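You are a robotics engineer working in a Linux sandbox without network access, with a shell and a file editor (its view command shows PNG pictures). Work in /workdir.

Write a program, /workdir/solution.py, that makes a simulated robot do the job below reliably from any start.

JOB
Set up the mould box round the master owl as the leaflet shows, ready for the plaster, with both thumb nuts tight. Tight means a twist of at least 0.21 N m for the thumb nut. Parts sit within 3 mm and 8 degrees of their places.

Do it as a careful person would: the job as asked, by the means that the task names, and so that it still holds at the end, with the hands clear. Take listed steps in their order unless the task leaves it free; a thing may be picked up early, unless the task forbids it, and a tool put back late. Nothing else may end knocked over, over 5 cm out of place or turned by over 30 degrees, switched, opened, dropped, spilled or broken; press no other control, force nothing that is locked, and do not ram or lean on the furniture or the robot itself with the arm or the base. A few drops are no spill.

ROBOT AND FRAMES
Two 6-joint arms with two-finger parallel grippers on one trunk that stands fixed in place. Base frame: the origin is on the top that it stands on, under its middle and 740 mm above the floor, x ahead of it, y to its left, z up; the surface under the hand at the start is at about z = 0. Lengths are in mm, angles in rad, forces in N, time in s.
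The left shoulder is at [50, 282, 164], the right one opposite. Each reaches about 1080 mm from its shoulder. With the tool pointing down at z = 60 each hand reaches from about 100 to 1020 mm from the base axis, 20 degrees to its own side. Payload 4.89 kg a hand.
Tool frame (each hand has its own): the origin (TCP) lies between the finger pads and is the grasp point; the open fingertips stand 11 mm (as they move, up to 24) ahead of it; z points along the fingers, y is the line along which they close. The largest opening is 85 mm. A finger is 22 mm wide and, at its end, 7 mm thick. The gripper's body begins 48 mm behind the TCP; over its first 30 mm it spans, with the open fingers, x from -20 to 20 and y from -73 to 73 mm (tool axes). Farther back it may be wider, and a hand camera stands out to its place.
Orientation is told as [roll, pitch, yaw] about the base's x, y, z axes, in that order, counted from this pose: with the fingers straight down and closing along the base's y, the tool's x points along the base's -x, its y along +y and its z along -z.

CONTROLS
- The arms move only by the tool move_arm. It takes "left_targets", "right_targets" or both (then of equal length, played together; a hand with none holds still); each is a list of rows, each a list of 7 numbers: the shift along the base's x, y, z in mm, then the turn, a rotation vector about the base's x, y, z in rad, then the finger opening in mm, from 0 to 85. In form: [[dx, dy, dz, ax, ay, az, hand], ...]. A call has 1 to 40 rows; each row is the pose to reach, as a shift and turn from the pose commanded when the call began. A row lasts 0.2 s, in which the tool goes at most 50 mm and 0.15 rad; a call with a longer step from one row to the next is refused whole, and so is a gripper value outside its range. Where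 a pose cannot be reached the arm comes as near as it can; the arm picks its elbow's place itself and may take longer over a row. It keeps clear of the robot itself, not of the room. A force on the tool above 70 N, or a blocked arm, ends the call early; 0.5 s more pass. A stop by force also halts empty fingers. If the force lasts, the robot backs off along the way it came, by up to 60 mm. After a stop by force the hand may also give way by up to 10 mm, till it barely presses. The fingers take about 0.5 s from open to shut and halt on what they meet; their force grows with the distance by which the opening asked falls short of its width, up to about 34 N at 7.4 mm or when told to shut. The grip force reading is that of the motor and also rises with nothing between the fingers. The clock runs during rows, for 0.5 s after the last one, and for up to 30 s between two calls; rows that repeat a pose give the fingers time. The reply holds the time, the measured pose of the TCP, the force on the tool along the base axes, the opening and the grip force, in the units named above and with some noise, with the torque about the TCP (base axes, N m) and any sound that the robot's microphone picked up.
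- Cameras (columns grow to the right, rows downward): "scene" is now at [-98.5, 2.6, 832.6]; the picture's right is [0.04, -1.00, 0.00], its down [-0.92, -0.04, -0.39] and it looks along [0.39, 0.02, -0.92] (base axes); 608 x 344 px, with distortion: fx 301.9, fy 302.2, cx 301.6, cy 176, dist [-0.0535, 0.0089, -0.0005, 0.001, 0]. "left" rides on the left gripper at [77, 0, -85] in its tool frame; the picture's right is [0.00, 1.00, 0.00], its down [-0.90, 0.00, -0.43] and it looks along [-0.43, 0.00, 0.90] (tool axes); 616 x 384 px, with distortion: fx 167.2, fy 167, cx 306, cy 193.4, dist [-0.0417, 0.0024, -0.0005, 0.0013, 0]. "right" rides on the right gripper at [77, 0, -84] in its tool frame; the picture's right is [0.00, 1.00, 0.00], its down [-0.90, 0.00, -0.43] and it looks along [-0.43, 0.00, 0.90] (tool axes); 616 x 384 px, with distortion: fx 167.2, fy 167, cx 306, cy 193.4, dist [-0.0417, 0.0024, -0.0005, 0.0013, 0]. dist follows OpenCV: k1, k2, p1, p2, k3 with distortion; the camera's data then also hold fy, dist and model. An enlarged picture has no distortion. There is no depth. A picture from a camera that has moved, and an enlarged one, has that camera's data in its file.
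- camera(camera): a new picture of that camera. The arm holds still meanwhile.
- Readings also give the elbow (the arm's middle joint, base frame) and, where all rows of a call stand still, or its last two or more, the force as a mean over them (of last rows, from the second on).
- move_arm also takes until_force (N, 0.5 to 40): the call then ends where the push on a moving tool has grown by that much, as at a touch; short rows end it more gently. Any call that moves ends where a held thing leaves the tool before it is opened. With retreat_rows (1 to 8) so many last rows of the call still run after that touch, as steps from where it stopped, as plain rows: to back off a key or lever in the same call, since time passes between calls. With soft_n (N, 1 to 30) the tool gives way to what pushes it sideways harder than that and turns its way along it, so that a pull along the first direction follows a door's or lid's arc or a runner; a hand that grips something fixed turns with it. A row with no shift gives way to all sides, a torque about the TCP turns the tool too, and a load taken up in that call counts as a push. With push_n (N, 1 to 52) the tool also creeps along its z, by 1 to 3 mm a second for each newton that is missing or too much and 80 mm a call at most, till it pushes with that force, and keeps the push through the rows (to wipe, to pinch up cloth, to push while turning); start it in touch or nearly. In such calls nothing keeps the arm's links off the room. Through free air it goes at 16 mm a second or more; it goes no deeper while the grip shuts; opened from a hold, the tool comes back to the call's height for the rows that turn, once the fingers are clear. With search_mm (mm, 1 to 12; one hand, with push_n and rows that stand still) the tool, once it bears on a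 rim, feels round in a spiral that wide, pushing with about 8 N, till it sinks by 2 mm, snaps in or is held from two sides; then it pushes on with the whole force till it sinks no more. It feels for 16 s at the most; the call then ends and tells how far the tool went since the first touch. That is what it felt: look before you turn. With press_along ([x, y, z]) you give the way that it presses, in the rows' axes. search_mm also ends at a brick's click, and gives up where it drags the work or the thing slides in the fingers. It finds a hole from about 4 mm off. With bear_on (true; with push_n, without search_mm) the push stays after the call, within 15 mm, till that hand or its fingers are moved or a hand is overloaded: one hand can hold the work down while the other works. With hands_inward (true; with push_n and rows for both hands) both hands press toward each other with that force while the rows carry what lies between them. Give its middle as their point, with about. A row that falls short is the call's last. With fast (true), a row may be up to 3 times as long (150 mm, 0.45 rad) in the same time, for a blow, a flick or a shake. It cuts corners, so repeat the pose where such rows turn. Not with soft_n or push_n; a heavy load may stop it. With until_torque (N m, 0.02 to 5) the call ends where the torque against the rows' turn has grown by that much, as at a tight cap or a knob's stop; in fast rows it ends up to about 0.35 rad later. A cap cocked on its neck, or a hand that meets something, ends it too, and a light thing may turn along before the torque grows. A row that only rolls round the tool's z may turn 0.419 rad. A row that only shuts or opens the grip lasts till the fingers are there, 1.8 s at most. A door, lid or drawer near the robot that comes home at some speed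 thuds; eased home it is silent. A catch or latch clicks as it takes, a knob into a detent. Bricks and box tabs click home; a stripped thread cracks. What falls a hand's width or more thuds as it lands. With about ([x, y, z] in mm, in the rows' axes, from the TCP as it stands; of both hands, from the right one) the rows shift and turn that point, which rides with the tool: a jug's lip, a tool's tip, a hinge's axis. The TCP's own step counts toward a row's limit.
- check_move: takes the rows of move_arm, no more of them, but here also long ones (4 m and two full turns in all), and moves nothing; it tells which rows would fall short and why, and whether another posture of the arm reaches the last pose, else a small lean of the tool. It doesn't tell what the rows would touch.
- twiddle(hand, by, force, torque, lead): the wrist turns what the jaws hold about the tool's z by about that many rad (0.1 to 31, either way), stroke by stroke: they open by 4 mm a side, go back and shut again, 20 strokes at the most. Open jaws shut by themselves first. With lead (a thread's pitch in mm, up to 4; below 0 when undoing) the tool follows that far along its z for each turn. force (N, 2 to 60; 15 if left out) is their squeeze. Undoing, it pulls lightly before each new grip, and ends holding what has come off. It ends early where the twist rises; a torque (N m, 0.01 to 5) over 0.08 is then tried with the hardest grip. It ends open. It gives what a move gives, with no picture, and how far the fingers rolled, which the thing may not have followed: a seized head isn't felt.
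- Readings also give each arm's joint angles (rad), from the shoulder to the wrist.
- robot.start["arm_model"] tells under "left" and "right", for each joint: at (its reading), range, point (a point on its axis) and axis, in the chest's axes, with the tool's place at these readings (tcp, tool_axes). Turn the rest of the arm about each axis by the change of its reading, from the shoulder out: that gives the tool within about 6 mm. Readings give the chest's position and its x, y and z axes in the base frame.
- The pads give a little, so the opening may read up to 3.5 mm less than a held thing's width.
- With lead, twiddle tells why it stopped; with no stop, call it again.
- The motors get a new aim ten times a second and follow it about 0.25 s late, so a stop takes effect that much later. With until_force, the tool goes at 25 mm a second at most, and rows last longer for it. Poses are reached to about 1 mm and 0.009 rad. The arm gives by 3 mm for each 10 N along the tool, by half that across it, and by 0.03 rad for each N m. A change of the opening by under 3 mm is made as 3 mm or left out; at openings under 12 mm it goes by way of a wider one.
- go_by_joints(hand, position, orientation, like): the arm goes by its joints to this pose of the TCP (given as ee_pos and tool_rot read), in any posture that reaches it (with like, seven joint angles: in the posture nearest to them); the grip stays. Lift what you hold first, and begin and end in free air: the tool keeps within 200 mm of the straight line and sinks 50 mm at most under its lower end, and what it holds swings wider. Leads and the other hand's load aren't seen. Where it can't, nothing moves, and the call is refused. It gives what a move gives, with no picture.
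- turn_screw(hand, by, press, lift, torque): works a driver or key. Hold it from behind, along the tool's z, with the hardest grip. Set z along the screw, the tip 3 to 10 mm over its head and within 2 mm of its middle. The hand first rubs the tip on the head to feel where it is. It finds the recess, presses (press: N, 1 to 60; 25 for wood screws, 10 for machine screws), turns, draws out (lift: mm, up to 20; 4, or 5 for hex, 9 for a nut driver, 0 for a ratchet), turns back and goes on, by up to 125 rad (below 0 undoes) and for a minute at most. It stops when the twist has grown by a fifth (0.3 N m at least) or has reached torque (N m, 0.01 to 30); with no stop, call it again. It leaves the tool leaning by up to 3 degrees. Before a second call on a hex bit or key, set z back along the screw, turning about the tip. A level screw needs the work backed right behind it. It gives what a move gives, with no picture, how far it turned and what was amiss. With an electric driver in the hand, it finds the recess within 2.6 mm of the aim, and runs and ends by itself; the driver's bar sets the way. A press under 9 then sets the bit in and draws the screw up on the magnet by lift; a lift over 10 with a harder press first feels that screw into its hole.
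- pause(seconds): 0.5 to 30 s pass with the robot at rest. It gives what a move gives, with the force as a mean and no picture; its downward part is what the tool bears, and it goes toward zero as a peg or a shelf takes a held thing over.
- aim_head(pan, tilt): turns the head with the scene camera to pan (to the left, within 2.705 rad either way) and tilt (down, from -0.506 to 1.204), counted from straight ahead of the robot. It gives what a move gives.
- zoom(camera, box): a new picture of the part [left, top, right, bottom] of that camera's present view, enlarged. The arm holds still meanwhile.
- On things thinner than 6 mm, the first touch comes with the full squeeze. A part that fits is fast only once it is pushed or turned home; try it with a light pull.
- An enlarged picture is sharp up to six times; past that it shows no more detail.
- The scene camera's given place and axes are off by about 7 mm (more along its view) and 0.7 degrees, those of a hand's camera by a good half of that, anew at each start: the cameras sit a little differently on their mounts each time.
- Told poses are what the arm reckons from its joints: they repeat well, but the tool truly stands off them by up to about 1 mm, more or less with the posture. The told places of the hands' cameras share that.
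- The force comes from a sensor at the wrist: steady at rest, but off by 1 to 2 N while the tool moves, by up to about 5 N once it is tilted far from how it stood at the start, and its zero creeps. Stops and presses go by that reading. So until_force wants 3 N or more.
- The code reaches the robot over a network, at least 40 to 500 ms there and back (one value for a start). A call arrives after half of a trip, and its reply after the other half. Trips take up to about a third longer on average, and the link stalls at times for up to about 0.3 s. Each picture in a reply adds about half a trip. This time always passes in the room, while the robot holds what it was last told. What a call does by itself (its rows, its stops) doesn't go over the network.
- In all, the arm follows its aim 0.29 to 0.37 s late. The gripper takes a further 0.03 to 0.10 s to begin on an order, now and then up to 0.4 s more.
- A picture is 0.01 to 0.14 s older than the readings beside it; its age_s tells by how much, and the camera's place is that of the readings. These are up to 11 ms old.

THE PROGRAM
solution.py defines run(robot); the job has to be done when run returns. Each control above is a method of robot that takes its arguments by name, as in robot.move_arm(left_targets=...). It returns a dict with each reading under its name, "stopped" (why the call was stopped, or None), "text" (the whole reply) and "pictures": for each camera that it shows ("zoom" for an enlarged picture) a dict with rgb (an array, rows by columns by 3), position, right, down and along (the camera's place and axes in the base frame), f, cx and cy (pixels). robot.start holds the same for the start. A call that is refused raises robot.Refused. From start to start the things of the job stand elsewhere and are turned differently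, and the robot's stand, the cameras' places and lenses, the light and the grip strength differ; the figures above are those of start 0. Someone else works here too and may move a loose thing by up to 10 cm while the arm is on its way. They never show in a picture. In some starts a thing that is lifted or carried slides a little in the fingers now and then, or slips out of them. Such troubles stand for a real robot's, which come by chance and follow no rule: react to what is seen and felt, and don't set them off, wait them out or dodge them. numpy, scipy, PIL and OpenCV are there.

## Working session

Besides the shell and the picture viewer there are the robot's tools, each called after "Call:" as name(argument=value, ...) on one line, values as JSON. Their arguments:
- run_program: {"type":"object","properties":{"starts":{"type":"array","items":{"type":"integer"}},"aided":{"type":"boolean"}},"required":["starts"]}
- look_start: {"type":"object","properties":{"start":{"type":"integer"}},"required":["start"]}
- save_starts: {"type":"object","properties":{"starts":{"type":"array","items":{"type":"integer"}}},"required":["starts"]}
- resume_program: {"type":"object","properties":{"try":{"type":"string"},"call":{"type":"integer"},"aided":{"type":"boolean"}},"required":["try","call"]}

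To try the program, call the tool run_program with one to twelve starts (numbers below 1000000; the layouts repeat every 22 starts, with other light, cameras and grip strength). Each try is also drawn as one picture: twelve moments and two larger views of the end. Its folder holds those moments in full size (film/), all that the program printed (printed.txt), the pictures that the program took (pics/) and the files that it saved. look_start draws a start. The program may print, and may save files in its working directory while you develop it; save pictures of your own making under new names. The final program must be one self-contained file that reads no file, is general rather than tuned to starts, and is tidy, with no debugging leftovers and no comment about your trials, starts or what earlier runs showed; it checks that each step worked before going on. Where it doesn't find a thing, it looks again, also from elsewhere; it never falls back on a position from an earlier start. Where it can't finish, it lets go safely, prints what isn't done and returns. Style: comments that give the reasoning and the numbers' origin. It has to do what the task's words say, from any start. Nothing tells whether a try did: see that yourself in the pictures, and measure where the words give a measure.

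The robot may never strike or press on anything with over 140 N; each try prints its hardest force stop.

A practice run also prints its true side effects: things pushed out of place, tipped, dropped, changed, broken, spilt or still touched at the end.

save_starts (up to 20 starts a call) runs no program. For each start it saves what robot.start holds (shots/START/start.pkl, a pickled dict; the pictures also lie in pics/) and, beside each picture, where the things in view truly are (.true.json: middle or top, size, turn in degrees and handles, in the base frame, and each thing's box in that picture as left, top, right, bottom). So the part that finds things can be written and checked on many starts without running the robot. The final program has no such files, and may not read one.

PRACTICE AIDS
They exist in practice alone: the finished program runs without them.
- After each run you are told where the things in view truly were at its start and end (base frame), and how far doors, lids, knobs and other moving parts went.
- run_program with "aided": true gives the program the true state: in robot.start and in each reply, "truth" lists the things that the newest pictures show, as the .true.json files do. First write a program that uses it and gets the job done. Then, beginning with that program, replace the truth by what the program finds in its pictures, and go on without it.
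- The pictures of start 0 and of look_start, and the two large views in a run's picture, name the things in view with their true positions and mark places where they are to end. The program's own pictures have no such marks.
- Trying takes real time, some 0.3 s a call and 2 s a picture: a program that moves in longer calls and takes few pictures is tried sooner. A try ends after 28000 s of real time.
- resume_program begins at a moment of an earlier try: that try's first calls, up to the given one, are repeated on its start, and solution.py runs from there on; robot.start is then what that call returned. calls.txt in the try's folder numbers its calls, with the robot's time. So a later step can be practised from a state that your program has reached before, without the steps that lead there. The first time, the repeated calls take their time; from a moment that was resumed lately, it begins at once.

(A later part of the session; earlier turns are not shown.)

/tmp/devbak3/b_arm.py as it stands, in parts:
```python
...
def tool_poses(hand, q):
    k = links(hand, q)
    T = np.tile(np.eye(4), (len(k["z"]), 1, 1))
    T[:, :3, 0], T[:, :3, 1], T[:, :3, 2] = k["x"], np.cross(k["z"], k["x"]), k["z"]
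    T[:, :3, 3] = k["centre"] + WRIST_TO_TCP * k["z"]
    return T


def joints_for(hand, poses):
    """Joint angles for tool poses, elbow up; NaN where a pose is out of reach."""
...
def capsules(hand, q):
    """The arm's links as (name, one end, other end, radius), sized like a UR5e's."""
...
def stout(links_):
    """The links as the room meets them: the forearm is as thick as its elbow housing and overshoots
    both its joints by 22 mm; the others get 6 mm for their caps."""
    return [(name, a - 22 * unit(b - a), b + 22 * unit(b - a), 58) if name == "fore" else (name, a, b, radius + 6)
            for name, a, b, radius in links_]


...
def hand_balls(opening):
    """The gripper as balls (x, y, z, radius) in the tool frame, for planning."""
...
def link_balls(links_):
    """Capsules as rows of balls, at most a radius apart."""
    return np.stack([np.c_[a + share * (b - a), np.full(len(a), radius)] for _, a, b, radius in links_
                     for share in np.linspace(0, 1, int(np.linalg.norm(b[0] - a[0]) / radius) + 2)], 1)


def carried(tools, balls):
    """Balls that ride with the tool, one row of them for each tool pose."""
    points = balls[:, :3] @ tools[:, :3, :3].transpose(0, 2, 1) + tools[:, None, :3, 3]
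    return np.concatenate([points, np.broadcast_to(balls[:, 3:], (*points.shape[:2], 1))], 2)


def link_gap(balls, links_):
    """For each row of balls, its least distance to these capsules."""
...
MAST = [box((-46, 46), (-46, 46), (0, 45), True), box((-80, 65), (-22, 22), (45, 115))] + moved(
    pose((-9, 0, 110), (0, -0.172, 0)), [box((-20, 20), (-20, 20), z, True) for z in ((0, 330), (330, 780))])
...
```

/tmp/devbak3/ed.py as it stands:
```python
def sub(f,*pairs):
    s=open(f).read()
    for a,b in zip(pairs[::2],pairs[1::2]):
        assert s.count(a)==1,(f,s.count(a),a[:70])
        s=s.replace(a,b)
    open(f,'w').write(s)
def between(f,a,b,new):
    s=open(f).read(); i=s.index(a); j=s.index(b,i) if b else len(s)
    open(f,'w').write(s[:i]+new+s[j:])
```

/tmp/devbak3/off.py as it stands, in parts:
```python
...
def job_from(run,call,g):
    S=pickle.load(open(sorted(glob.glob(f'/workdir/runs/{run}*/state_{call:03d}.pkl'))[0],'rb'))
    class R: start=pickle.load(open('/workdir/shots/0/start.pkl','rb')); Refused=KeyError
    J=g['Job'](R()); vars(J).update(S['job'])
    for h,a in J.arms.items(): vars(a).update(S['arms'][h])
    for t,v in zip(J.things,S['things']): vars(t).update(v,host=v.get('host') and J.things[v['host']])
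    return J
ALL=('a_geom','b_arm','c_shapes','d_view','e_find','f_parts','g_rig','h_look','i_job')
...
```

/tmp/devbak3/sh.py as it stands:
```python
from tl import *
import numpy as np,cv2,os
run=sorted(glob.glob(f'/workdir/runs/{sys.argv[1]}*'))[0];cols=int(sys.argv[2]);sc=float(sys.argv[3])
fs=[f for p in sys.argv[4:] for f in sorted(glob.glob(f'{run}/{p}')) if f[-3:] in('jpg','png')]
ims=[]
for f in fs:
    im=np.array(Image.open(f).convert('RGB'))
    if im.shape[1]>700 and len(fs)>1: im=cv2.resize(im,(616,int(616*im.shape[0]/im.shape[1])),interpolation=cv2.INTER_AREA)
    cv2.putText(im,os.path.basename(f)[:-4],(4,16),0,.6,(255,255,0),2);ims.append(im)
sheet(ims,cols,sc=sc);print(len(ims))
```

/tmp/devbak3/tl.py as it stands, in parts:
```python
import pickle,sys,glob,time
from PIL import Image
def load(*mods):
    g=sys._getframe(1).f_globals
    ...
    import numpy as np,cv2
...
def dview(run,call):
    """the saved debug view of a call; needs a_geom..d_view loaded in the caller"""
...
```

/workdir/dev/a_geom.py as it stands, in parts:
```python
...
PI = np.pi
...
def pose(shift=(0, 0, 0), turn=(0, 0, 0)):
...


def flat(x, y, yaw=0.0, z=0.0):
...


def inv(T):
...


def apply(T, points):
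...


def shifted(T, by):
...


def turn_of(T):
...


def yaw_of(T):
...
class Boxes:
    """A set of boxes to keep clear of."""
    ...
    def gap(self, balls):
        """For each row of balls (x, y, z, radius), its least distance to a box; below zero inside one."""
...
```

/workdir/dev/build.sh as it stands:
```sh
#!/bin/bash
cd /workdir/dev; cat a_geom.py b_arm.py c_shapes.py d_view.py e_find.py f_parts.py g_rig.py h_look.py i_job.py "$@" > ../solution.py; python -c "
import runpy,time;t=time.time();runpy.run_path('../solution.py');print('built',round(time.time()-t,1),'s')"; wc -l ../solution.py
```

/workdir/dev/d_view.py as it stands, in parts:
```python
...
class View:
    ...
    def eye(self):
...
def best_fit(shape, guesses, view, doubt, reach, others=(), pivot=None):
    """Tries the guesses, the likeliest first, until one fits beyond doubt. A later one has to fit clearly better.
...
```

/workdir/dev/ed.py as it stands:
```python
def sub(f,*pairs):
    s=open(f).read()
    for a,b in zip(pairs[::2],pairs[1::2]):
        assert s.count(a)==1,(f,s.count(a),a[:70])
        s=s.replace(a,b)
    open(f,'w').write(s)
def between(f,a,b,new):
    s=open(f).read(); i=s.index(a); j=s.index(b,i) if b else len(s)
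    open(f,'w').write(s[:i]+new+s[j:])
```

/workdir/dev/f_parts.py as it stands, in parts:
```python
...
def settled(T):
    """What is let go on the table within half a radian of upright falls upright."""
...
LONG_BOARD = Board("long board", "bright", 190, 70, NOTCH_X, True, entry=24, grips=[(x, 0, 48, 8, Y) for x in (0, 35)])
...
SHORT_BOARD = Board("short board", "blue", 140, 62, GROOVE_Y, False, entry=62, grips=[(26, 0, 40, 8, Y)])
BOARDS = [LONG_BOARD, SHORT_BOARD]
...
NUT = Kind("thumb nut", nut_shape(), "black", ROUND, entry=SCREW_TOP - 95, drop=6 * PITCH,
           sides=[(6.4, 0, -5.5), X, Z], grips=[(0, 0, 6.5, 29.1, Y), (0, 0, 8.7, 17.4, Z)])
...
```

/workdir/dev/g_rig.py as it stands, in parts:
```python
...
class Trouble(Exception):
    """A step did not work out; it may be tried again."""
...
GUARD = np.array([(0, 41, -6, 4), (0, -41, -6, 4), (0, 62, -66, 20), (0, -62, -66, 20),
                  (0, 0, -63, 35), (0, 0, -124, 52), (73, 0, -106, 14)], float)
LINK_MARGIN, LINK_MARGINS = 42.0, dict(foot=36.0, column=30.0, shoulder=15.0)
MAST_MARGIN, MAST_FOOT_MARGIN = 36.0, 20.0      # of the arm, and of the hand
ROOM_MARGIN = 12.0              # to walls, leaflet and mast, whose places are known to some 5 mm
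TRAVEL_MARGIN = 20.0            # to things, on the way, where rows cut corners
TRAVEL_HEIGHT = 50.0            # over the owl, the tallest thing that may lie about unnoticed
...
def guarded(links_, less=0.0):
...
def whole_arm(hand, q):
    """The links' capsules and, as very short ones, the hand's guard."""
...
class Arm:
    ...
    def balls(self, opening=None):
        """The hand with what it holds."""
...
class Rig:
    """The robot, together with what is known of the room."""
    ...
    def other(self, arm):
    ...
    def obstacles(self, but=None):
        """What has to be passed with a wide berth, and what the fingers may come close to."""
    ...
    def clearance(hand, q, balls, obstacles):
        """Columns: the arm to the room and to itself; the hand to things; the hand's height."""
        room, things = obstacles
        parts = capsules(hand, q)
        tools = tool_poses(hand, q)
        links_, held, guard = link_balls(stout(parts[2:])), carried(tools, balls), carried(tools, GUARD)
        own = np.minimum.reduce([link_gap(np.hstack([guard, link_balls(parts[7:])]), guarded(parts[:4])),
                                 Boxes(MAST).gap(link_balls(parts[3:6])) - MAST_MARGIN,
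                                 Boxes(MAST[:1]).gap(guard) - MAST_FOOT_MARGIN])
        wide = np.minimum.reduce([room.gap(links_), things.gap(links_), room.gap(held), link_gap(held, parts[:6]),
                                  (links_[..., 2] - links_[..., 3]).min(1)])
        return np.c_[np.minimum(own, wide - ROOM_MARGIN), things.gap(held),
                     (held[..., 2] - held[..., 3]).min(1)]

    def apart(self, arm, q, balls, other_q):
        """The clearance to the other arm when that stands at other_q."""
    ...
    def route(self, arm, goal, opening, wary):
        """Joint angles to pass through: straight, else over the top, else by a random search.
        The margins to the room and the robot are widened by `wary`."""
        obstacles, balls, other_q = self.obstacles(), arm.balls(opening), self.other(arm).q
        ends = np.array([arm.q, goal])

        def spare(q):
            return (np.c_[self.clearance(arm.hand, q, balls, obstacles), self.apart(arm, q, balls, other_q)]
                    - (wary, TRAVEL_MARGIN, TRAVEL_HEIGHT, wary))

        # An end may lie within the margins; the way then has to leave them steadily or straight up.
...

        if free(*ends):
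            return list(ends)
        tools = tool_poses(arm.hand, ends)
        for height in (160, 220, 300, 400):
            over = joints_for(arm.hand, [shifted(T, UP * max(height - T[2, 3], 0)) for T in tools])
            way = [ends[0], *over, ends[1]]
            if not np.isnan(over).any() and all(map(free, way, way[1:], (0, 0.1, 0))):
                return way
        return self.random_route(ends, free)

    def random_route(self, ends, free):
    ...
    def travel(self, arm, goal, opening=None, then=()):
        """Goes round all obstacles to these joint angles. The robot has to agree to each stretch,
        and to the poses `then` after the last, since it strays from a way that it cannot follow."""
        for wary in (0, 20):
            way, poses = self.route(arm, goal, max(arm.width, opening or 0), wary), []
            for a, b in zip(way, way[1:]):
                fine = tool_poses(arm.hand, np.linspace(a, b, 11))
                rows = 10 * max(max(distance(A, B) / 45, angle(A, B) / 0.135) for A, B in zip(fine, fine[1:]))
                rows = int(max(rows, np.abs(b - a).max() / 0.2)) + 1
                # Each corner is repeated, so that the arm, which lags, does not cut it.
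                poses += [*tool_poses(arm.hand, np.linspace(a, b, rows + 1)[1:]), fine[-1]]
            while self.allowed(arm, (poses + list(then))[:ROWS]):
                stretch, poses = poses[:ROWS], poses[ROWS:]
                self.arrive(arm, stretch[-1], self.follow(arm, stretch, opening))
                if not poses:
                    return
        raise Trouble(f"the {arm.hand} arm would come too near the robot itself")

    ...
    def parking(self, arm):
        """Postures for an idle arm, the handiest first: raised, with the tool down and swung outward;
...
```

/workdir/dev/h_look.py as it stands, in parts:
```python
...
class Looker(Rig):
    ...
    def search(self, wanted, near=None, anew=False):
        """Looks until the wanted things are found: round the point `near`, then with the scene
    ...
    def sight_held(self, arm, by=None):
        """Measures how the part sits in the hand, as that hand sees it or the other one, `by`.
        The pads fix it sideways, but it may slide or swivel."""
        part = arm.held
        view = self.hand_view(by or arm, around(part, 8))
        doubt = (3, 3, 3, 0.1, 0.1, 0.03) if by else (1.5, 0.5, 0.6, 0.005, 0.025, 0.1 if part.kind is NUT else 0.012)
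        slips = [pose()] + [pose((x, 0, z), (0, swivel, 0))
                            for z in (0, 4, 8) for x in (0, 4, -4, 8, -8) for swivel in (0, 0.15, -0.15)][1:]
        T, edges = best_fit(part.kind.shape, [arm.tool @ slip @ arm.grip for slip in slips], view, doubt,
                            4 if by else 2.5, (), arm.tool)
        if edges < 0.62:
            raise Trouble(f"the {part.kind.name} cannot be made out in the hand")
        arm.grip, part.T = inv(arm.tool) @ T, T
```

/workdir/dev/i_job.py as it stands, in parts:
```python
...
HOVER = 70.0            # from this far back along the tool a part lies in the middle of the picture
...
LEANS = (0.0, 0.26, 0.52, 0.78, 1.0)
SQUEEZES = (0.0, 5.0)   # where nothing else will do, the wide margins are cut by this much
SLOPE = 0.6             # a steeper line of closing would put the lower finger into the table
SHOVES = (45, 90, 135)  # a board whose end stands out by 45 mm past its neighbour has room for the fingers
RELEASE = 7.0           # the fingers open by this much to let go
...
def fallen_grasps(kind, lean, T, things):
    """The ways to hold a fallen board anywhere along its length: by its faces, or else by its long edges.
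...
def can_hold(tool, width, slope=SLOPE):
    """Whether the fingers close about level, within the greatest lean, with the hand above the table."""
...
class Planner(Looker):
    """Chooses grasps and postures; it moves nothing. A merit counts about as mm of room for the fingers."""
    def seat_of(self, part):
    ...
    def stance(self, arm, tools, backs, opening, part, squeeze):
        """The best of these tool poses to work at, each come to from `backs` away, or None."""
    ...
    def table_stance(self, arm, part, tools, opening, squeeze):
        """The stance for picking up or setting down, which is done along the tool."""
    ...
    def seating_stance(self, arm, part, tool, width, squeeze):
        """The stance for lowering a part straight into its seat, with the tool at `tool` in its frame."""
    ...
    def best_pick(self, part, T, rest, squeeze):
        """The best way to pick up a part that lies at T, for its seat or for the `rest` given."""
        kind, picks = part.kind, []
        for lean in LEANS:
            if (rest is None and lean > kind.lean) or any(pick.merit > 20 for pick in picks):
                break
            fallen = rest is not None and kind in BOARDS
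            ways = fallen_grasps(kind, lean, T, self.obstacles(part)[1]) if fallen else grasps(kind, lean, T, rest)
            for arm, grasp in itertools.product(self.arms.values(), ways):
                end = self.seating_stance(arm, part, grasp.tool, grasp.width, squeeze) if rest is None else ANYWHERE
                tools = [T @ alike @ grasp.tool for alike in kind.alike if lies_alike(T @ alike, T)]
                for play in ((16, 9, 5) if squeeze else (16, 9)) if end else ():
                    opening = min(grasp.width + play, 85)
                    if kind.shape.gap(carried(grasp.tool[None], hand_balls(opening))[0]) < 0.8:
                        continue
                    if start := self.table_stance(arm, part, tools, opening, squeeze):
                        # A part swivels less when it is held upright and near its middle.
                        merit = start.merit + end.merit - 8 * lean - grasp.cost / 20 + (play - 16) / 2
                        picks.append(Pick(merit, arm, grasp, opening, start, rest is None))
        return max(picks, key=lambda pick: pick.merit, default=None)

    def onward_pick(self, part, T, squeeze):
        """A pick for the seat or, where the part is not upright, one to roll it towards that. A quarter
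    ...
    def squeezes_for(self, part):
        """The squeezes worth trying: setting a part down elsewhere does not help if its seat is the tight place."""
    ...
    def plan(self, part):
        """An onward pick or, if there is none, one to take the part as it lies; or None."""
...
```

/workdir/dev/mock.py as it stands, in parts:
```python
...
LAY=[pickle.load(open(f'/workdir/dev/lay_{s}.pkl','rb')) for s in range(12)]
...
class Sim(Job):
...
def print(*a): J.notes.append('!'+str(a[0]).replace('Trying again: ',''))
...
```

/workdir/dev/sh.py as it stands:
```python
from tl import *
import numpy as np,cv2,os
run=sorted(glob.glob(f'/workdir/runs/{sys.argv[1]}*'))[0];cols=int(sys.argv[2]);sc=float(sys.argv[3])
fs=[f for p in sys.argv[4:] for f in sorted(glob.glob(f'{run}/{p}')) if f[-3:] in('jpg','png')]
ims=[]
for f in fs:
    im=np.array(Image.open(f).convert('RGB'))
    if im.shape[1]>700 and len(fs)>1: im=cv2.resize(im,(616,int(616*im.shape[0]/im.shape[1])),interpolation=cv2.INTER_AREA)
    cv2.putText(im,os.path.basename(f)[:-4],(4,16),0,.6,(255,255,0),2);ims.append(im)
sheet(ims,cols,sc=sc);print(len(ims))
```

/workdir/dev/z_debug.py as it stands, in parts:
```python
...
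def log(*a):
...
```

View /tmp/a.png

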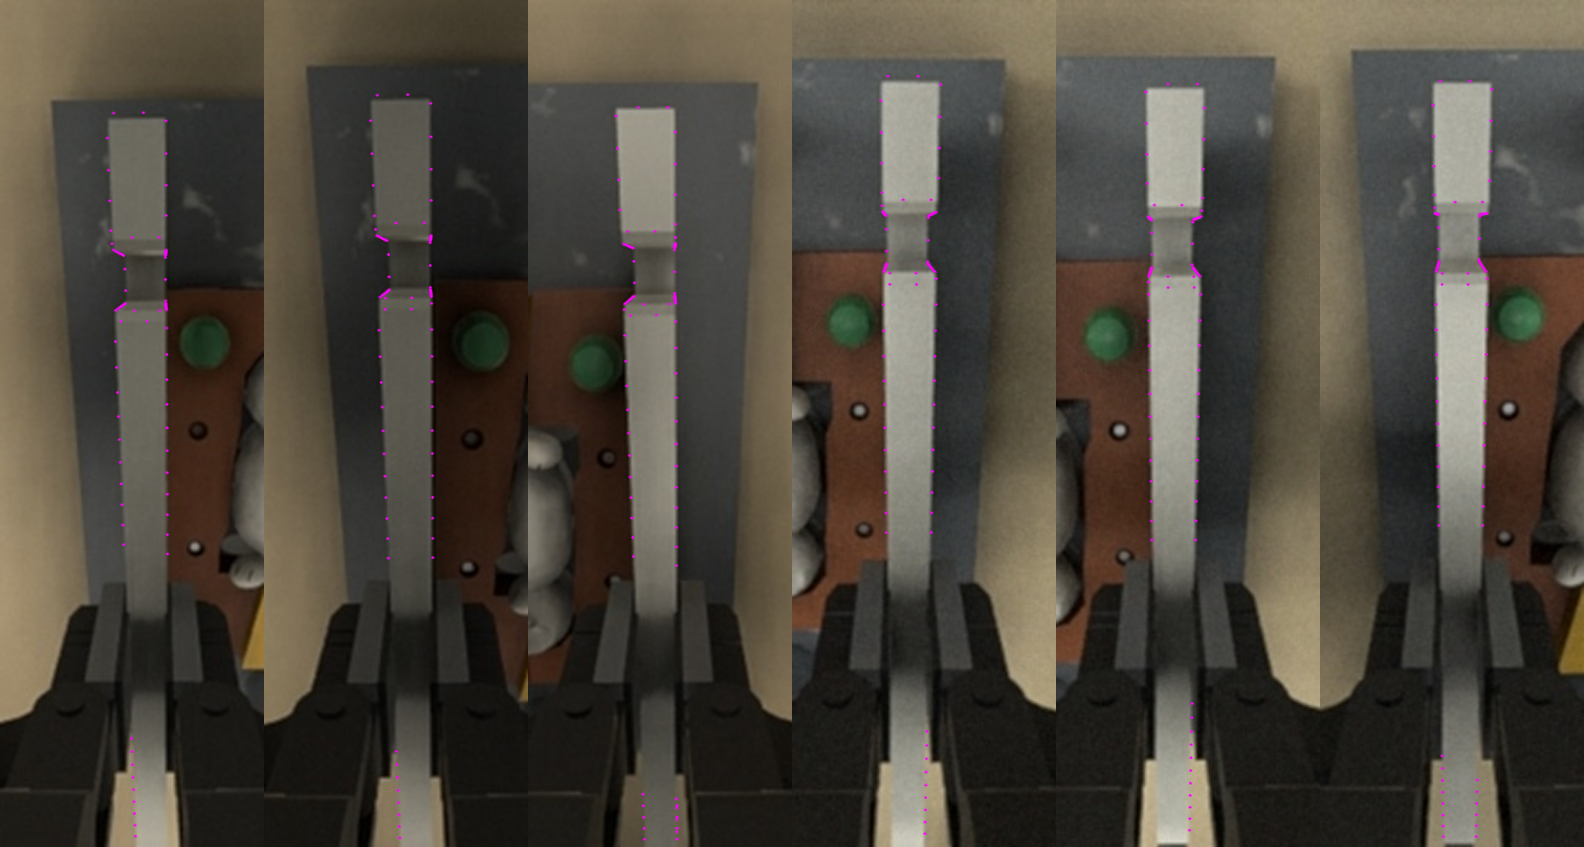

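```bash
cd /workdir/dev; cat > /tmp/hb4.py <<'E'
from off import *
load(*ALL)
import re
cases=[]
for run in sorted(glob.glob('/workdir/runs/04[1-9]*')+glob.glob('/workdir/runs/026*')):
    if not glob.glob(run+'/log.txt'): continue
    name=run.split('/')[-1]; cur=None; lastz=None
    for l in open(run+'/log.txt'):
        m=re.match(r'\[(\d+)',l)
        if not m: continue
        c=int(m.group(1))
        if m:=re.search(r"plan \S+ \d+ ([a-z ]+) \[.*?(\S+)\] \('(\w+)', 'lean', (\S+), .*'(seat|ASIDE)'",l):
            cur=dict(run=name,kind=m.group(1),hand=m.group(3),held=[]) if 'board' in m.group(1) and m.group(2)=='6.' and m.group(4)=='0.0' and m.group(5)=='seat' else None
        if m:=re.search(r' z (\S+) F',l): lastz=float(m.group(1))
        if cur is None: continue
        if ' grip ' in l: cur['z0']=lastz
        if ' held (' in l: cur['held'].append(c)
        if 'let go at' in l and 'z0' in cur and len(cur['held'])>1:
            cur['true']=lastz-cur['z0']-(8 if 'long' in cur['kind'] else 16)
            if abs(cur['true'])<9: cases.append(cur)
            cur=None
V=[(.6,.025),(1.2,.025),(2.5,.025),(1.2,.012),(2.5,.012),(4,.008)]
R={'long board':[],'short board':[]}
for k in cases:
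    kind=LONG_BOARD if 'long' in k['kind'] else SHORT_BOARD
    vs=[dview(k['run'],c) for c in k['held'][:2]]; d=vs[0][1]; i=d['focus'][0]; h=k['hand']
    if d.get('before') is None: continue
    g0=inv(d['arms'][h][0])@d['before'][i]; out=[]
    slips=[pose((x,0,z),(0,s,0)) for z in (0,4,8) for x in (0,4,-4,8,-8) for s in (0,.15,-.15)]
    for sz,sw in V:
        g=g0
        for v,d in vs:
            tool=d['arms'][h][0]
            T,e=best_fit(kind.shape,[tool@s@g for s in slips],v,(1.5,.5,sz,.005,sw,.012),2.5,(),tool); g=inv(tool)@T
        D=g@inv(g0); out.append((D[0,3],D[2,3],1000*turn_of(D)[1],e))
    R[k['kind']].append((k['true'],out))
    if abs(k['true'])>1.8: print(k['run'],k['kind'][:5],'%.1f'%k['true'],' | '.join('%4.1f %4.1f %3.0f %.2f'%o for o in out),flush=True)
for kind,r in R.items():
    t=np.array([a for a,_ in r]); o=np.array([b for _,b in r]); n=np.abs(t)<=1.8
    print(kind,len(t),'true mean %.2f sd %.2f'%(t[n].mean(),t[n].std()))
    for j,v in enumerate(V): print(v,'mean',o[n,j].mean(0),'sd',o[n,j].std(0),'max z',np.abs(o[n,j,1]).max().round(1))
E
PYTHONPATH=.:$PYTHONPATH timeout 570 python /tmp/hb4.py
```

```text
026_start33 long  2.1  2.2  0.8 -26 0.92 |  2.2  0.9 -27 0.92 |  2.2  0.9 -27 0.92 |  2.2  0.8 -25 0.93 |  2.2  0.8 -26 0.92 |  2.1  0.5 -20 0.88
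042_start50 long  3.0  0.2  1.8  -9 1.00 |  0.2  2.6  -4 1.00 |  0.2  2.7  -4 1.00 |  0.2  2.6  -4 1.00 |  0.2  2.7  -3 1.00 |  0.2  2.7  -3 1.00
043_start67 long  2.5  0.2  2.0  -7 0.96 |  0.1  2.8  -1 0.97 |  0.1  2.9  -0 0.97 |  0.1  2.8  -2 0.97 |  0.1  2.9  -1 0.97 |  0.1  2.9  -0 0.97
044_start55 long  2.9  0.4  1.0  23 1.00 |  0.4  1.7  27 1.00 |  0.4  1.8  28 1.00 |  0.4  1.4  24 1.00 |  0.4  1.6  26 1.00 |  0.4  1.2  20 1.00
048_start74 long  -6.9  0.4 -0.5 -19 0.88 |  0.4 -1.9 -32 0.89 |  0.6 -2.4 -39 0.90 |  0.2 -0.1   3 0.80 |  0.2 -0.2   3 0.80 |  0.2 -0.3   2 0.80
048_start74 short 1.9  0.7  0.1  -1 0.99 |  0.7  0.1  -1 0.99 |  0.7  0.1  -1 0.99 |  0.7  0.1  -1 0.99 |  0.7  0.1  -1 0.99 |  0.7  0.1  -1 0.99
049_start76 long  6.0 -0.9  2.7 -11 0.92 | -1.1  5.5   1 0.97 | -1.1  5.9   4 0.97 | -1.1  5.5   0 0.97 | -1.1  5.9   3 0.97 | -1.1  5.9   3 0.97
049_start77 long  5.3  2.2  0.9 -37 0.92 |  1.8  5.1  -7 0.98 |  1.7  5.4  -5 0.98 |  1.8  5.1  -8 0.98 |  1.7  5.4  -5 0.98 |  1.7  5.5  -4 0.98
long board 73 true mean 0.12 sd 0.22
(0.6, 0.025) mean [0.22 0.05 1.87 0.97] sd [0.61 0.3  5.09 0.03] max z 0.7
(1.2, 0.025) mean [0.21 0.08 2.06 0.97] sd [0.61 0.39 5.06 0.03] max z 1.0
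(2.5, 0.025) mean [0.21 0.11 2.51 0.97] sd [0.61 0.46 6.04 0.03] max z 1.6
(1.2, 0.012) mean [0.22 0.07 1.85 0.97] sd [0.61 0.38 4.4  0.03] max z 0.9
(2.5, 0.012) mean [0.22 0.08 1.9  0.97] sd [0.61 0.42 4.47 0.03] max z 1.0
(4, 0.008) mean [0.22 0.05 1.54 0.97] sd [0.61 0.41 3.8  0.03] max z 1.0
short board 69 true mean 0.23 sd 0.37
(0.6, 0.025) mean [-0.06  0.75 -0.18  0.98] sd [ 1.06  0.64 16.41  0.02] max z 3.1
(1.2, 0.025) mean [-0.16  1.03  0.07  0.98] sd [ 1.08  0.78 16.36  0.03] max z 3.0
(2.5, 0.025) mean [-0.18  1.11  0.47  0.98] sd [ 1.1   0.98 16.02  0.03] max z 2.9
(1.2, 0.012) mean [-0.18  1.06  0.74  0.98] sd [ 1.09  0.75 15.92  0.02] max z 2.8
(2.5, 0.012) mean [-0.21  1.16  1.41  0.98] sd [ 1.08  0.9  15.46  0.03] max z 2.8
(4, 0.008) mean [-0.17  1.02  0.43  0.98] sd [ 1.06  1.2  10.46  0.03] max z 5.9
```

```bash
cd /workdir/dev; rm -rf bak6; mkdir bak6; cp [a-i]_*.py bak6/; cat > /tmp/p.py <<'E'
from ed import *
sub('h_look.py','''        doubt = (3, 3, 3, 0.1, 0.1, 0.03) if by else (1.5, 0.5, 0.6, 0.005, 0.025, 0.1 if part.kind is NUT else 0.012)
''','''        # Seen edge on, a board's slide of 5 mm hardly shows and would be put down to a swivel, so it gets more leeway.
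        sink, swivel = (2.5, 0.015) if part.kind in BOARDS else (0.6, 0.025)
        doubt = (3, 3, 3, 0.1, 0.1, 0.03) if by else (1.5, 0.5, sink, 0.005, swivel, 0.1 if part.kind is NUT else 0.012)
''')
sub('h_look.py','''[pose((x, 0, z), (0, swivel, 0))
                            for z in (0, 4, 8) for x in (0, 4, -4, 8, -8) for swivel in (0, 0.15, -0.15)][1:]''','''[pose((x, 0, z), (0, turn, 0))
                            for z in (0, 4, 8) for x in (0, 4, -4, 8, -8) for turn in (0, 0.15, -0.15)][1:]''')
sub('h_look.py','''        slips = [pose()] + [pose((x, 0, z), (0, turn, 0))
                            for z in (0, 4, 8) for x in (0, 4, -4, 8, -8) for turn in (0, 0.15, -0.15)][1:]''','''        slips = [pose((x, 0, z), turn * Y) for z in (0, 4, 8) for x in (0, 4, -4, 8, -8) for turn in (0, 0.15, -0.15)]''')
E
PYTHONPATH=.:$PYTHONPATH python /tmp/p.py; awk 'length>120' [a-i]_*.py; sed -n 93,102p ../runs/049_start76/calls.txt | cut -c1-330; ls ../runs/049_start76/state*
```

```text
93 123.2 s move_arm
94 127.1 s move_arm
95 128.3 s move_arm
96 130.2 s move_arm
97 130.6 s check_move
98 135.5 s move_arm
99 135.8 s zoom
100 136.4 s zoom
101 138.0 s move_arm
102 138.3 s zoom
../runs/049_start76/state_067.pkl
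../runs/049_start76/state_088.pkl
../runs/049_start76/state_109.pkl
../runs/049_start76/state_134.pkl
../runs/049_start76/state_157.pkl
../runs/049_start76/state_178.pkl
../runs/049_start76/state_199.pkl
../runs/049_start76/state_220.pkl
../runs/049_start76/state_233.pkl
../runs/049_start76/state_261.pkl
../runs/049_start76/state_279.pkl
../runs/049_start76/state_300.pkl
../runs/049_start76/state_321.pkl
../runs/049_start76/state_390.pkl
../runs/049_start76/state_412.pkl
../runs/049_start76/state_434.pkl
../runs/049_start76/state_457.pkl
../runs/049_start76/state_482.pkl
../runs/049_start76/state_512.pkl
```

```bash
cd /workdir/dev; cat > /tmp/r4.py <<'E'
from off import *
load(*ALL)
J=job_from('049_start76',88,globals()); part=J.parts[1]
v,d=dview('049_start76',91); part.T=d['things'][5][1]
for h,a in J.arms.items(): a.tool,a.q=d['arms'][h][:2]
p=J.plan(part); arm=p.arm; print(p.stance.tool, p.stance.q, p.grasp.tool)
arm.q=p.stance.q; arm.tool=tool_poses(arm.hand,arm.q)[0]; J.other(arm).q=p.stance.park
arm.held,arm.grip,arm.gripped,arm.opening,arm.width=part,inv(p.grasp.tool),25.6,0,25.6; part.T=arm.tool@arm.grip
st=J.seating_stance(arm,part,inv(arm.grip),25.6,0); print(st.q, dview('049_start76',100)[1]['arms']['right'][1])
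way=J.route(arm,st.q,25.6,0); print(np.array(way))
q0=joints_for('right',p.stance.tool)[0]
for a,b in zip([q0]+way,way):
    for q in np.linspace(a,b,9):
        c=capsules('right',q); t=tool_poses('right',q)
        hb=carried(t,hand_balls(25)); pb=carried(t@arm.grip,part.kind.balls)
        ob=J.obstacles(); up=link_balls(c[2:4])
        print(t[0,:3,3].round(), 'held',[round(float(link_gap(pb,[l])[0])) for l in c[:4]],'hand',[round(float(link_gap(hb,[l])[0])) for l in c[:4]],'upper: room %.0f things %.0f'%(ob[0].gap(up)[0],ob[1].gap(up)[0]),'apart %.0f'%J.apart(arm,q,arm.balls(),J.other(arm).q)[0])
    print()
E
PYTHONPATH=.:$PYTHONPATH python /tmp/r4.py; python sh.py 049_start76 2 0.8 'd091*.jpg' 'd100*.jpg'
```

```text
[[  -0.97   -0.04   -0.26  148.65]
 [  -0.03    1.     -0.01 -214.4 ]
 [   0.26   -0.     -0.97   29.38]
 [   0.      0.      0.      1.  ]] [ 0.37 -0.53  2.57  1.79  1.49  0.32] [[  0.97  -0.     0.26 -33.26]
 [ -0.    -1.     0.   -32.6 ]
 [  0.26  -0.    -0.97  29.38]
 [  0.     0.     0.     1.  ]]
[ 0.88  0.23  1.96  2.01  1.76 -0.82] [ 0.88  0.23  1.96  2.01  1.76 -0.82]
[[ 0.37 -0.53  2.57  1.79  1.49  0.32]
 [ 0.37 -0.62  2.43  1.56  1.49  0.32]
 [ 0.88  0.15  1.88  1.85  1.76 -0.82]
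 [ 0.88  0.23  1.96  2.01  1.76 -0.82]]
[ 149. -214.   29.] held [103, 125, 98, 110] hand [104, 108, 32, 45] upper: room 60 things 60 apart 336
[ 152. -214.   37.] held [104, 124, 92, 104] hand [108, 110, 34, 46] upper: room 60 things 60 apart 335
[ 155. -213.   45.] held [105, 123, 86, 98] hand [112, 113, 36, 48] upper: room 60 things 60 apart 334
[ 158. -213.   53.] held [106, 123, 80, 91] hand [116, 115, 38, 50] upper: room 60 things 60 apart 333
[ 160. -213.   62.] held [107, 123, 73, 85] hand [120, 116, 41, 53] upper: room 60 things 60 apart 333
[ 163. -213.   70.] held [107, 123, 67, 78] hand [123, 118, 43, 55] upper: room 60 things 60 apart 333
[ 164. -213.   79.] held [108, 123, 60, 72] hand [127, 119, 46, 58] upper: room 60 things 60 apart 333
[ 166. -213.   88.] held [109, 122, 53, 65] hand [131, 119, 49, 61] upper: room 60 things 60 apart 333
[ 167. -214.   97.] held [110, 122, 46, 58] hand [135, 119, 53, 64] upper: room 60 things 60 apart 334

[ 167. -214.   97.] held [110, 122, 46, 58] hand [135, 119, 53, 64] upper: room 60 things 60 apart 334
[ 167. -213.  105.] held [112, 122, 41, 54] hand [139, 120, 57, 68] upper: room 60 things 60 apart 334
[ 168. -213.  112.] held [114, 122, 36, 49] hand [142, 121, 61, 72] upper: room 60 things 60 apart 334
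[ 168. -213.  120.] held [116, 123, 32, 45] hand [145, 121, 65, 76] upper: room 60 things 60 apart 334
[ 169. -213.  128.] held [119, 123, 27, 40] hand [148, 122, 69, 80] upper: room 60 things 60 apart 334
[ 168. -213.  136.] held [121, 123, 23, 36] hand [150, 123, 73, 84] upper: room 60 things 60 apart 335
[ 168. -213.  144.] held [124, 122, 19, 33] hand [153, 124, 78, 88] upper: room 60 things 60 apart 335
[ 168. -213.  152.] held [127, 122, 15, 29] hand [156, 125, 82, 92] upper: room 60 things 60 apart 335
[ 167. -214.  160.] held [130, 122, 12, 26] hand [159, 126, 87, 96] upper: room 60 things 60 apart 335

[ 167. -214.  160.] held [130, 122, 12, 26] hand [159, 126, 87, 96] upper: room 60 things 60 apart 335
[ 187. -201.  171.] held [137, 118, 41, 50] hand [183, 158, 116, 122] upper: room 60 things 60 apart 324
[ 208. -184.  180.] held [150, 125, 77, 86] hand [211, 177, 147, 150] upper: room 60 things 60 apart 311
[ 228. -162.  185.] held [165, 144, 115, 123] hand [242, 198, 180, 182] upper: room 60 things 60 apart 298
[ 247. -136.  187.] held [189, 174, 154, 164] hand [274, 225, 214, 215] upper: room 60 things 60 apart 283
[ 264. -107.  185.] held [218, 209, 196, 209] hand [305, 256, 251, 249] upper: room 60 things 60 apart 267
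[277. -74. 180.] held [251, 246, 239, 257] hand [334, 290, 289, 284] upper: room 60 things 60 apart 239
[287. -38. 172.] held [288, 288, 285, 306] hand [364, 328, 329, 318] upper: room 60 things 60 apart 210
[293.  -0. 160.] held [329, 333, 333, 355] hand [394, 368, 370, 351] upper: room 60 things 60 apart 187

[293.  -0. 160.] held [329, 333, 333, 355] hand [394, 368, 370, 351] upper: room 60 things 60 apart 187
[294.   0. 153.] held [328, 333, 334, 356] hand [393, 367, 368, 351] upper: room 60 things 60 apart 187
[294.   1. 145.] held [327, 333, 334, 357] hand [392, 366, 367, 351] upper: room 60 things 60 apart 186
[294.   1. 138.] held [325, 334, 335, 359] hand [391, 365, 366, 351] upper: room 60 things 60 apart 186
[294.   1. 130.] held [324, 334, 336, 360] hand [389, 364, 364, 351] upper: room 60 things 60 apart 185
[294.   1. 123.] held [323, 334, 337, 361] hand [388, 363, 363, 350] upper: room 60 things 60 apart 185
[294.   1. 116.] held [322, 333, 338, 362] hand [387, 361, 362, 350] upper: room 60 things 60 apart 184
[294.   0. 108.] held [321, 333, 339, 363] hand [384, 360, 360, 350] upper: room 60 things 60 apart 184
[293.  -0. 101.] held [319, 333, 340, 364] hand [380, 359, 359, 350] upper: room 60 things 60 apart 183

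2
```

View /tmp/a.png

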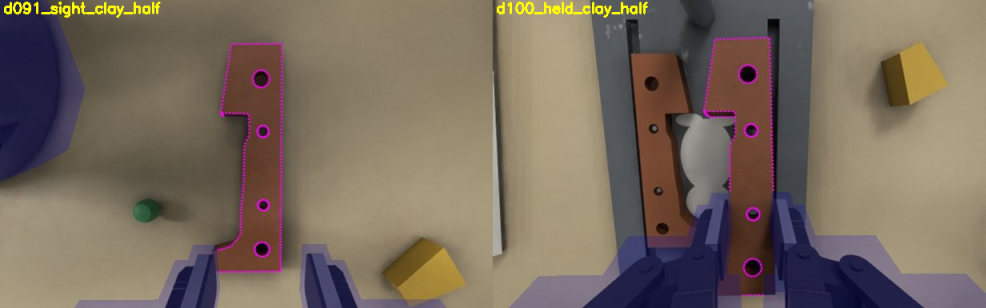

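```bash
cd /workdir/dev; cat > /tmp/r2.py <<'E'
import mock; from mock import *
from builtins import print
for seed in (204,300):
  J=mock.J=Sim(seed)
  for t in J.things: t.T=J.truth[t]
  for p in J.parts[:11]: p.T=J.seat_of(p); p.host=J.base
  part=J.parts[11]; kind=part.kind; T=part.T
  print(T[:3,3],np.degrees(yaw_of(T)))
  ob=J.obstacles(part)
  for arm in J.arms.values():
    out=[]; other=J.other(arm)
    for lean in (0,.13,.26,.39,.52,.65,.78,.9,1.0):
     for g in fallen_grasps(kind,lean,T,ob[1]):
      for al in kind.alike:
        tool=T@al@g.tool; back=-HOVER*tool[:3,2]
        q=joints_for(arm.hand,[shifted(tool,back*s) for s in (0,.12,.3,.6,1)])
        if np.isnan(q).any(): continue
        balls=hand_balls(g.width+9)
        sp=J.clearance(arm.hand,q,balls,ob).min(0)
        ap,j=max((J.apart(arm,q,balls,pk).min(),j) for j,pk in enumerate(J.parking(other)))
        out.append((min(sp[0],ap),sp[0],ap,lean,g.tool[0,3],q,J.parking(other)[j]))
    out.sort(key=lambda o:-o[0]); seen=set()
    for m,s,ap,lean,x,q,pk in out:
        if lean in seen or len(seen)>3: continue
        seen.add(lean)
        parts=capsules(arm.hand,q); tools=tool_poses(arm.hand,q); guard=carried(tools,GUARD); held=carried(tools,balls); L=link_balls(stout(parts[2:]))
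        own=min((round(link_gap(np.hstack([guard,link_balls(parts[7:])]),[l]).min(),1),l[0]) for l in guarded(parts[:4]))
        mine,its=whole_arm(arm.hand,q),whole_arm(other.hand,pk)
        pair=min((round(link_gap(link_balls([a]),[b]).min(),1),a[0],b[0]) for a in guarded(mine[2:],LINK_MARGIN) for b in guarded(its))
        print(arm.hand,'lean',lean,'x %.0f own %.1f ap %.1f'%(x,s,ap),own[1],float(own[0]),'mast %.0f'%(Boxes(MAST).gap(link_balls(parts[3:6])).min()-MAST_MARGIN),'room %.0f things %.0f'%(ob[0].gap(L).min(),ob[1].gap(L).min()),pair[1:],float(pair[0]),'hand-its %.0f'%link_gap(held,its).min(),pk[:3])
E
PYTHONPATH=.:$PYTHONPATH python /tmp/r2.py
```

```text
[208.04 391.97   6.  ] -122.02896655729916
left lean 0.39 x 69 own -1.8 ap 430.5 upper -1.8 mast 24 room 27 things 60 ('elbow', 'fore') 430.5 hand-its 774 [-2.8  -0.15  0.5 ]
left lean 0.52 x 52 own -5.3 ap 454.7 upper -2.2 mast 24 room 7 things 60 ('elbow', 'fore') 454.7 hand-its 773 [-2.8  -0.15  0.5 ]
left lean 0.9 x -79 own -6.2 ap 401.1 foot -6.2 mast 24 room 55 things 60 ('wrist3', 'column') 401.1 hand-its 497 [-2.8  -0.15  0.5 ]
left lean 1.0 x -81 own -6.4 ap 380.5 foot -6.4 mast 24 room 32 things 60 ('wrist3', 'column') 380.5 hand-its 491 [-2.8  -0.15  0.5 ]
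right lean 0.13 x -37 own -5.6 ap 0.2 upper 263.4 mast -6 room 24 things 60 ('hand', 'column') 0.2 hand-its 36 [ 0.4 -0.1  1.6]
right lean 0.26 x -54 own -5.8 ap -0.9 upper 262.1 mast -6 room 24 things 60 ('hand', 'column') -0.9 hand-its 36 [ 0.4 -0.1  1.6]
right lean 0.78 x -77 own 6.2 ap -6.0 upper 232.7 mast 13 room 18 things 53 ('hand', 'foot') -6.0 hand-its 31 [ 0.8 -0.1  1.6]
right lean 0 x -20 own -6.2 ap -1.7 upper 264.6 mast -6 room 24 things 60 ('hand', 'column') -1.7 hand-its 35 [ 0.4 -0.1  1.6]
[211.   394.19   6.  ] -123.42556576215321
left lean 0.39 x 69 own 4.6 ap 437.2 upper 4.6 mast 24 room 24 things 60 ('elbow', 'fore') 437.2 hand-its 776 [-2.8  -0.15  0.5 ]
left lean 0.9 x 79 own -8.0 ap 407.9 foot -8.0 mast 24 room 53 things 60 ('wrist3', 'column') 407.9 hand-its 523 [-2.8  -0.15  0.5 ]
left lean 0.52 x 52 own -8.0 ap 461.4 upper 4.2 mast 24 room 4 things 60 ('elbow', 'fore') 461.4 hand-its 776 [-2.8  -0.15  0.5 ]
left lean 1.0 x -81 own -8.3 ap 387.8 foot -8.3 mast 24 room 36 things 60 ('wrist3', 'column') 387.8 hand-its 496 [-2.8  -0.15  0.5 ]
right lean 0.13 x -37 own -5.3 ap 4.9 upper 263.7 mast -5 room 25 things 60 ('hand', 'column') 4.9 hand-its 41 [ 0.4 -0.1  1.6]
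right lean 0.26 x -54 own -5.7 ap 3.8 upper 262.4 mast -6 room 24 things 60 ('hand', 'column') 3.8 hand-its 40 [ 0.4 -0.1  1.6]
right lean 0 x -20 own -5.7 ap 3.1 upper 264.8 mast -6 room 24 things 60 ('hand', 'column') 3.1 hand-its 39 [ 0.4 -0.1  1.6]
right lean 0.78 x -77 own 8.8 ap -10.0 upper 235.0 mast 11 room 21 things 37 ('hand', 'column') -10.0 hand-its 28 [ 0.8 -0.1  1.6]
```

```bash
cd /workdir/dev; cat /tmp/f9.py | head -30; cat > /tmp/r5.py <<'E'
import mock; from mock import *
from builtins import print
J=mock.J=Sim(295)
old=Rig.random_route
def rr(self,ends,free):
    try: return old(self,ends,free)
    except Trouble:
        traceback.print_stack(limit=7); print(ends); arm=J.arms['left']; ob=J.obstacles()
        for q in np.linspace(*ends,12):
            c=capsules('left',q); print(q[:3],J.clearance('left',q[None],arm.balls(),ob)[0],J.apart(arm,q,arm.balls(),J.other(arm).q),[round(float(ob[1].gap(link_balls(stout([l])))[0])) for l in c[2:5]])
        raise KeyboardInterrupt
Rig.random_route=rr
try: J.run()
except KeyboardInterrupt: pass
print(J.base.T[:2,3], [ (s,LAY[s]['T'][1][:2,3].round(), round(np.degrees(yaw_of(LAY[s]['T'][1]))), round(min(np.linalg.norm(apply(LAY[s]['T'][1],(x,0,0))[:2]-(60,420)) for x in (98,-98)))) for s in range(12)])
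print(min(np.linalg.norm(apply(J.base.T,(x,0,0))[:2]-(60,420)) for x in (98,-98)))
E
PYTHONPATH=.:$PYTHONPATH python /tmp/r5.py 2>&1 | cut -c1-900
```

```text
import mock; from mock import *
seed=int(sys.argv[1]); J=mock.J=Sim(seed); n=0
route=Rig.route
def r(self,arm,goal,opening,wary):
    global n
    try: return route(self,arm,goal,opening,wary)
    except Trouble as e:
        n+=1; o=self.other(arm); sp=lambda q: np.c_[self.clearance(arm.hand,q,arm.balls(opening),self.obstacles()),self.apart(arm,q,arm.balls(opening),o.q)]
        mock._print(e,arm.hand,'held' if arm.held else '',arm.q,'->',goal,arm.tool[:3,3],tool_poses(arm.hand,goal)[0,:3,3],'other',o.q,'\n',sp(np.array([arm.q,goal])).ravel(),'wary',wary)
        pickle.dump((seed,arm.hand,goal,opening,[t.T for t in self.things],{h:(a.q,a.tool,a.opening,a.width,a.grip,a.held and self.things.index(a.held)) for h,a in self.arms.items()}),open(f'/tmp/nw_{seed}_{n}.pkl','wb'))
        if n>=int(sys.argv[2]): raise SystemExit
        raise
Rig.route=r; J.run()
  File "i_job", line 531, in retried
  File "/workdir/dev/mock.py", line 104, in calibrate
    try: super().calibrate(arm)
  File "h_look", line 239, in calibrate
  File "g_rig", line 355, in go
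  File "g_rig", line 289, in travel
  File "g_rig", line 226, in route
  File "/tmp/r5.py", line 8, in rr
    traceback.print_stack(limit=7); print(ends); arm=J.arms['left']; ob=J.obstacles()
[[-0.3  -0.03  1.67  1.64  1.57 -0.3 ]
 [ 0.65 -0.37  2.17  1.8   1.57 -2.62]]
[-0.3  -0.03  1.67] [ -1.62  60.   308.48] [387.14] [10, 34, 60]
[-0.22 -0.06  1.72] [  0.1   60.   302.24] [382.38] [12, 36, 60]
[-0.13 -0.09  1.76] [  4.81  60.   295.6 ] [382.21] [17, 39, 60]
[-0.04 -0.12  1.81] [ 12.06  60.   288.59] [386.66] [24, 45, 60]
[ 0.04 -0.15  1.85] [ 21.28  60.   281.19] [395.58] [33, 52, 60]
[ 0.13 -0.18  1.9 ] [ 24.    60.   273.41] [408.69] [44, 60, 60]
[ 0.22 -0.21  1.94] [ 24.    60.   265.25] [408.43] [56, 60, 60]
[ 0.31 -0.24  1.99] [ 24.    60.   256.71] [382.02] [60, 60, 60]
[ 0.39 -0.27  2.03] [ 24.   60.  247.8] [359.59] [60, 60, 60]
[ 0.48 -0.31  2.08] [ 24.    60.   238.53] [325.21] [60, 60, 60]
[ 0.57 -0.34  2.12] [ 24.    60.   228.89] [281.05] [60, 60, 60]
[ 0.65 -0.37  2.17] [ 24.    60.   218.89] [249.54] [60, 60, 60]
[134.7  113.28] [(0, array([302.,  75.]), -94, 351), (1, array([254.,  99.]), -85, 290), (2, array([313., -55.]), -105, 472), (3, array([342.,  30.]), -87, 403), (4, array([272.,  27.]), -84, 358), (5, array([359.,  -0.]), -67, 420), (6, array([331., -38.]), -96, 457), (7, array([150.,  97.]), 91, 242), (8, array([305., -54.]), -90, 449), (9, array([321., -32.]), -91, 440), (10, array([331., -28.]), -82, 435), (11, array([208.,  81.]), 175, 334)]
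219.3938853461144
```

```bash
cd /workdir/dev; cat > /tmp/p.py <<'E'
from ed import *
sub('g_rig.py','''            way, poses = self.route(arm, goal, max(arm.width, opening or 0), wary), []
''','''            ways = (self.route(arm, goal, max(arm.width, opening or 0), wary - squeeze) for squeeze in SQUEEZES)
            way, poses = next(filter(None, ways), None), []
            if not way:
                raise Trouble("no free way was found")
''')
sub('g_rig.py','''                    return way
        raise Trouble("no free way was found")
''','''                    return way
        return None
''')
sub('g_rig.py','''"""Joint angles to pass through: straight, else over the top, else by a random search.
''','''"""Joint angles to pass through: straight, else over the top, else by a random search; or None.
''')
sub('i_job.py','''SQUEEZES = (0.0, 5.0)   # where nothing else will do, the wide margins are cut by this much
''','''FINE_LEANS = tuple(sorted(LEANS + (0.13, 0.39, 0.65, 0.9)))     # for tight places
''')
sub('g_rig.py','''TRAVEL_MARGIN = 20.0  ''','''SQUEEZES = (0.0, 5.0)           # where nothing else will do, these wide margins are cut by this much
TRAVEL_MARGIN = 20.0  ''')
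sub('i_job.py','''        for lean in LEANS:
            if (rest''','''        for lean in FINE_LEANS if squeeze else LEANS:
            if (rest''')
sub('g_rig.py','''        """Columns: the arm to the room and to itself; the hand to things; the hand's height."""''','''        """Columns: the arm to the room and to itself; the hand to things and to its own arm; the hand's height."""''')
sub('g_rig.py','''        wide = np.minimum.reduce([room.gap(links_), things.gap(links_), room.gap(held), link_gap(held, parts[:6]),
                                  (links_[..., 2] - links_[..., 3]).min(1)])
        return np.c_[np.minimum(own, wide - ROOM_MARGIN), things.gap(held),
                     (held[..., 2] - held[..., 3]).min(1)]
''','''        to_arm = link_gap(held, stout(parts[:6]))
        wide = np.minimum.reduce([room.gap(links_), things.gap(links_), room.gap(held), to_arm,
                                  (links_[..., 2] - links_[..., 3]).min(1)])
        return np.c_[np.minimum(own, wide - ROOM_MARGIN), np.minimum(things.gap(held), to_arm),
                     (held[..., 2] - held[..., 3]).min(1)]
''')
E
PYTHONPATH=.:$PYTHONPATH python /tmp/p.py; awk 'length>120' [a-i]_*.py; wc -l /tmp/m_200_[ab].txt; grep -hv " OK " /tmp/m_200_[ab].txt | cut -c1-200; pkill -f mock.py; cat > /tmp/r6.py <<'E'
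import mock; from mock import *
from builtins import print
J=mock.J=Sim(256)
old=Planner.free_place
def fp(self,arm):
    try: return old(self,arm)
    except Trouble:
        part=arm.held; tool=inv(arm.grip); print(tool, arm.gripped, self.squeezes_for(part))
        for rest in part.kind.stages:
            print('rest',-rest[2,:3],can_hold(rest@tool,arm.gripped), 'tool z',(rest@tool)[2,2:])
        rest = next((rest for rest in part.kind.stages if can_hold(rest @ tool, arm.gripped)), np.eye(4))
        for x,y in ((300,-200),(250,-330),(300,-400),(400,200),(450,-400)):
            tg=[flat(x,y,yaw)@rest for yaw in np.arange(12)*PI/6]
            st=self.table_stance(arm,part,[t@tool for t in tg],arm.gripped+RELEASE,0)
            q=joints_for(arm.hand,[t@tool for t in tg]); ok=~np.isnan(q).any(1)
            print(x,y,bool(st),ok.sum(),self.clearance(arm.hand,q[ok],hand_balls(arm.gripped+RELEASE),self.obstacles(part)).round(1).tolist(), st and bool(self.onward_pick(part,settled(tg[st.index]),0)))
        raise KeyboardInterrupt
Planner.free_place=fp
try: J.run(); print(J.notes)
except KeyboardInterrupt: pass
E
PYTHONPATH=.:$PYTHONPATH python /tmp/r6.py 2>&1 | cut -c1-400
```

```text
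   61 /tmp/m_200_a.txt
   98 /tmp/m_200_b.txt
  159 total
204 FAIL 940s 204 calls  [(11, [208.0, 392.0, 6.0])] !no hand could get at the short board. x14 | !Stopped: the short board could not be seated.
256 FAIL 137s 61 calls  [(0, [152.0, -212.0, 45.0])] slip clay half 118 -197 1.6 | !slipped. | aside | !there is no free place for the clay half. | aside | !there is no free place for the clay half. |
300 FAIL 652s 238 calls  [(11, [211.0, 394.0, 6.0])] moved clay half | slip stud 401 -26 1.6 | !slipped. | aside | !no hand could get at the short board. x14 | !Stopped: the short board could not be s
295 FAIL 37s 2 calls  [(0, [27.0, -172.0, 0.0])] !no free way was found. x2 | !Stopped: no free way was found.
[[ 0.    1.    0.   49.7 ]
 [ 0.5   0.    0.87 -2.08]
 [ 0.87  0.   -0.5  22.76]
 [ 0.    0.    0.    1.  ]] 38.4 (0.0, 5.0)
rest [-0. -0. -1.] True tool z [-0.5  22.76]
rest [-0.  1. -0.] True tool z [-0.87 47.18]
rest [-0. -0.  1.] False tool z [ 0.5  -6.76]
300 -200 False 9 [[-78.8, -7.0, 3.3], [-64.8, -20.5, 3.3], [-8.5, -4.5, 3.3], [-41.9, -20.0, 3.3], [-68.9, -5.9, 3.3], [-38.4, 12.1, 3.3], [-30.1, -12.0, 3.3], [-37.4, -25.4, 3.3], [-10.8, 1.2, 3.3]] None
250 -330 False 7 [[-42.7, 10.7, 3.3], [4.1, 13.3, 3.3], [-36.1, 11.2, 3.3], [-53.1, -3.4, 3.3], [-67.7, -12.2, 3.3], [-83.4, -7.8, 3.3], [-84.6, -24.1, 3.3]] None
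300 -400 False 5 [[-43.3, 10.9, 3.3], [-15.9, -9.9, 3.3], [-50.9, -1.0, 3.3], [-65.4, -2.3, 3.3], [-83.2, -7.2, 3.3]] None
400 200 False 10 [[-46.1, -14.2, 3.3], [-82.2, 35.6, 3.3], [-129.4, 49.1, 3.3], [-33.7, 26.0, 3.3], [-6.2, -6.8, 3.3], [8.7, -10.0, 3.3], [-29.1, -20.5, 3.3], [-70.4, -38.6, 3.3], [-47.5, -9.1, 3.3], [-29.0, -17.0, 3.3]] None
450 -400 False 5 [[-117.3, -9.2, 3.3], [-110.8, -6.5, 3.3], [-68.7, -3.1, 3.3], [-23.3, 4.2, 3.3], [-19.0, -1.7, 3.3]] None
```

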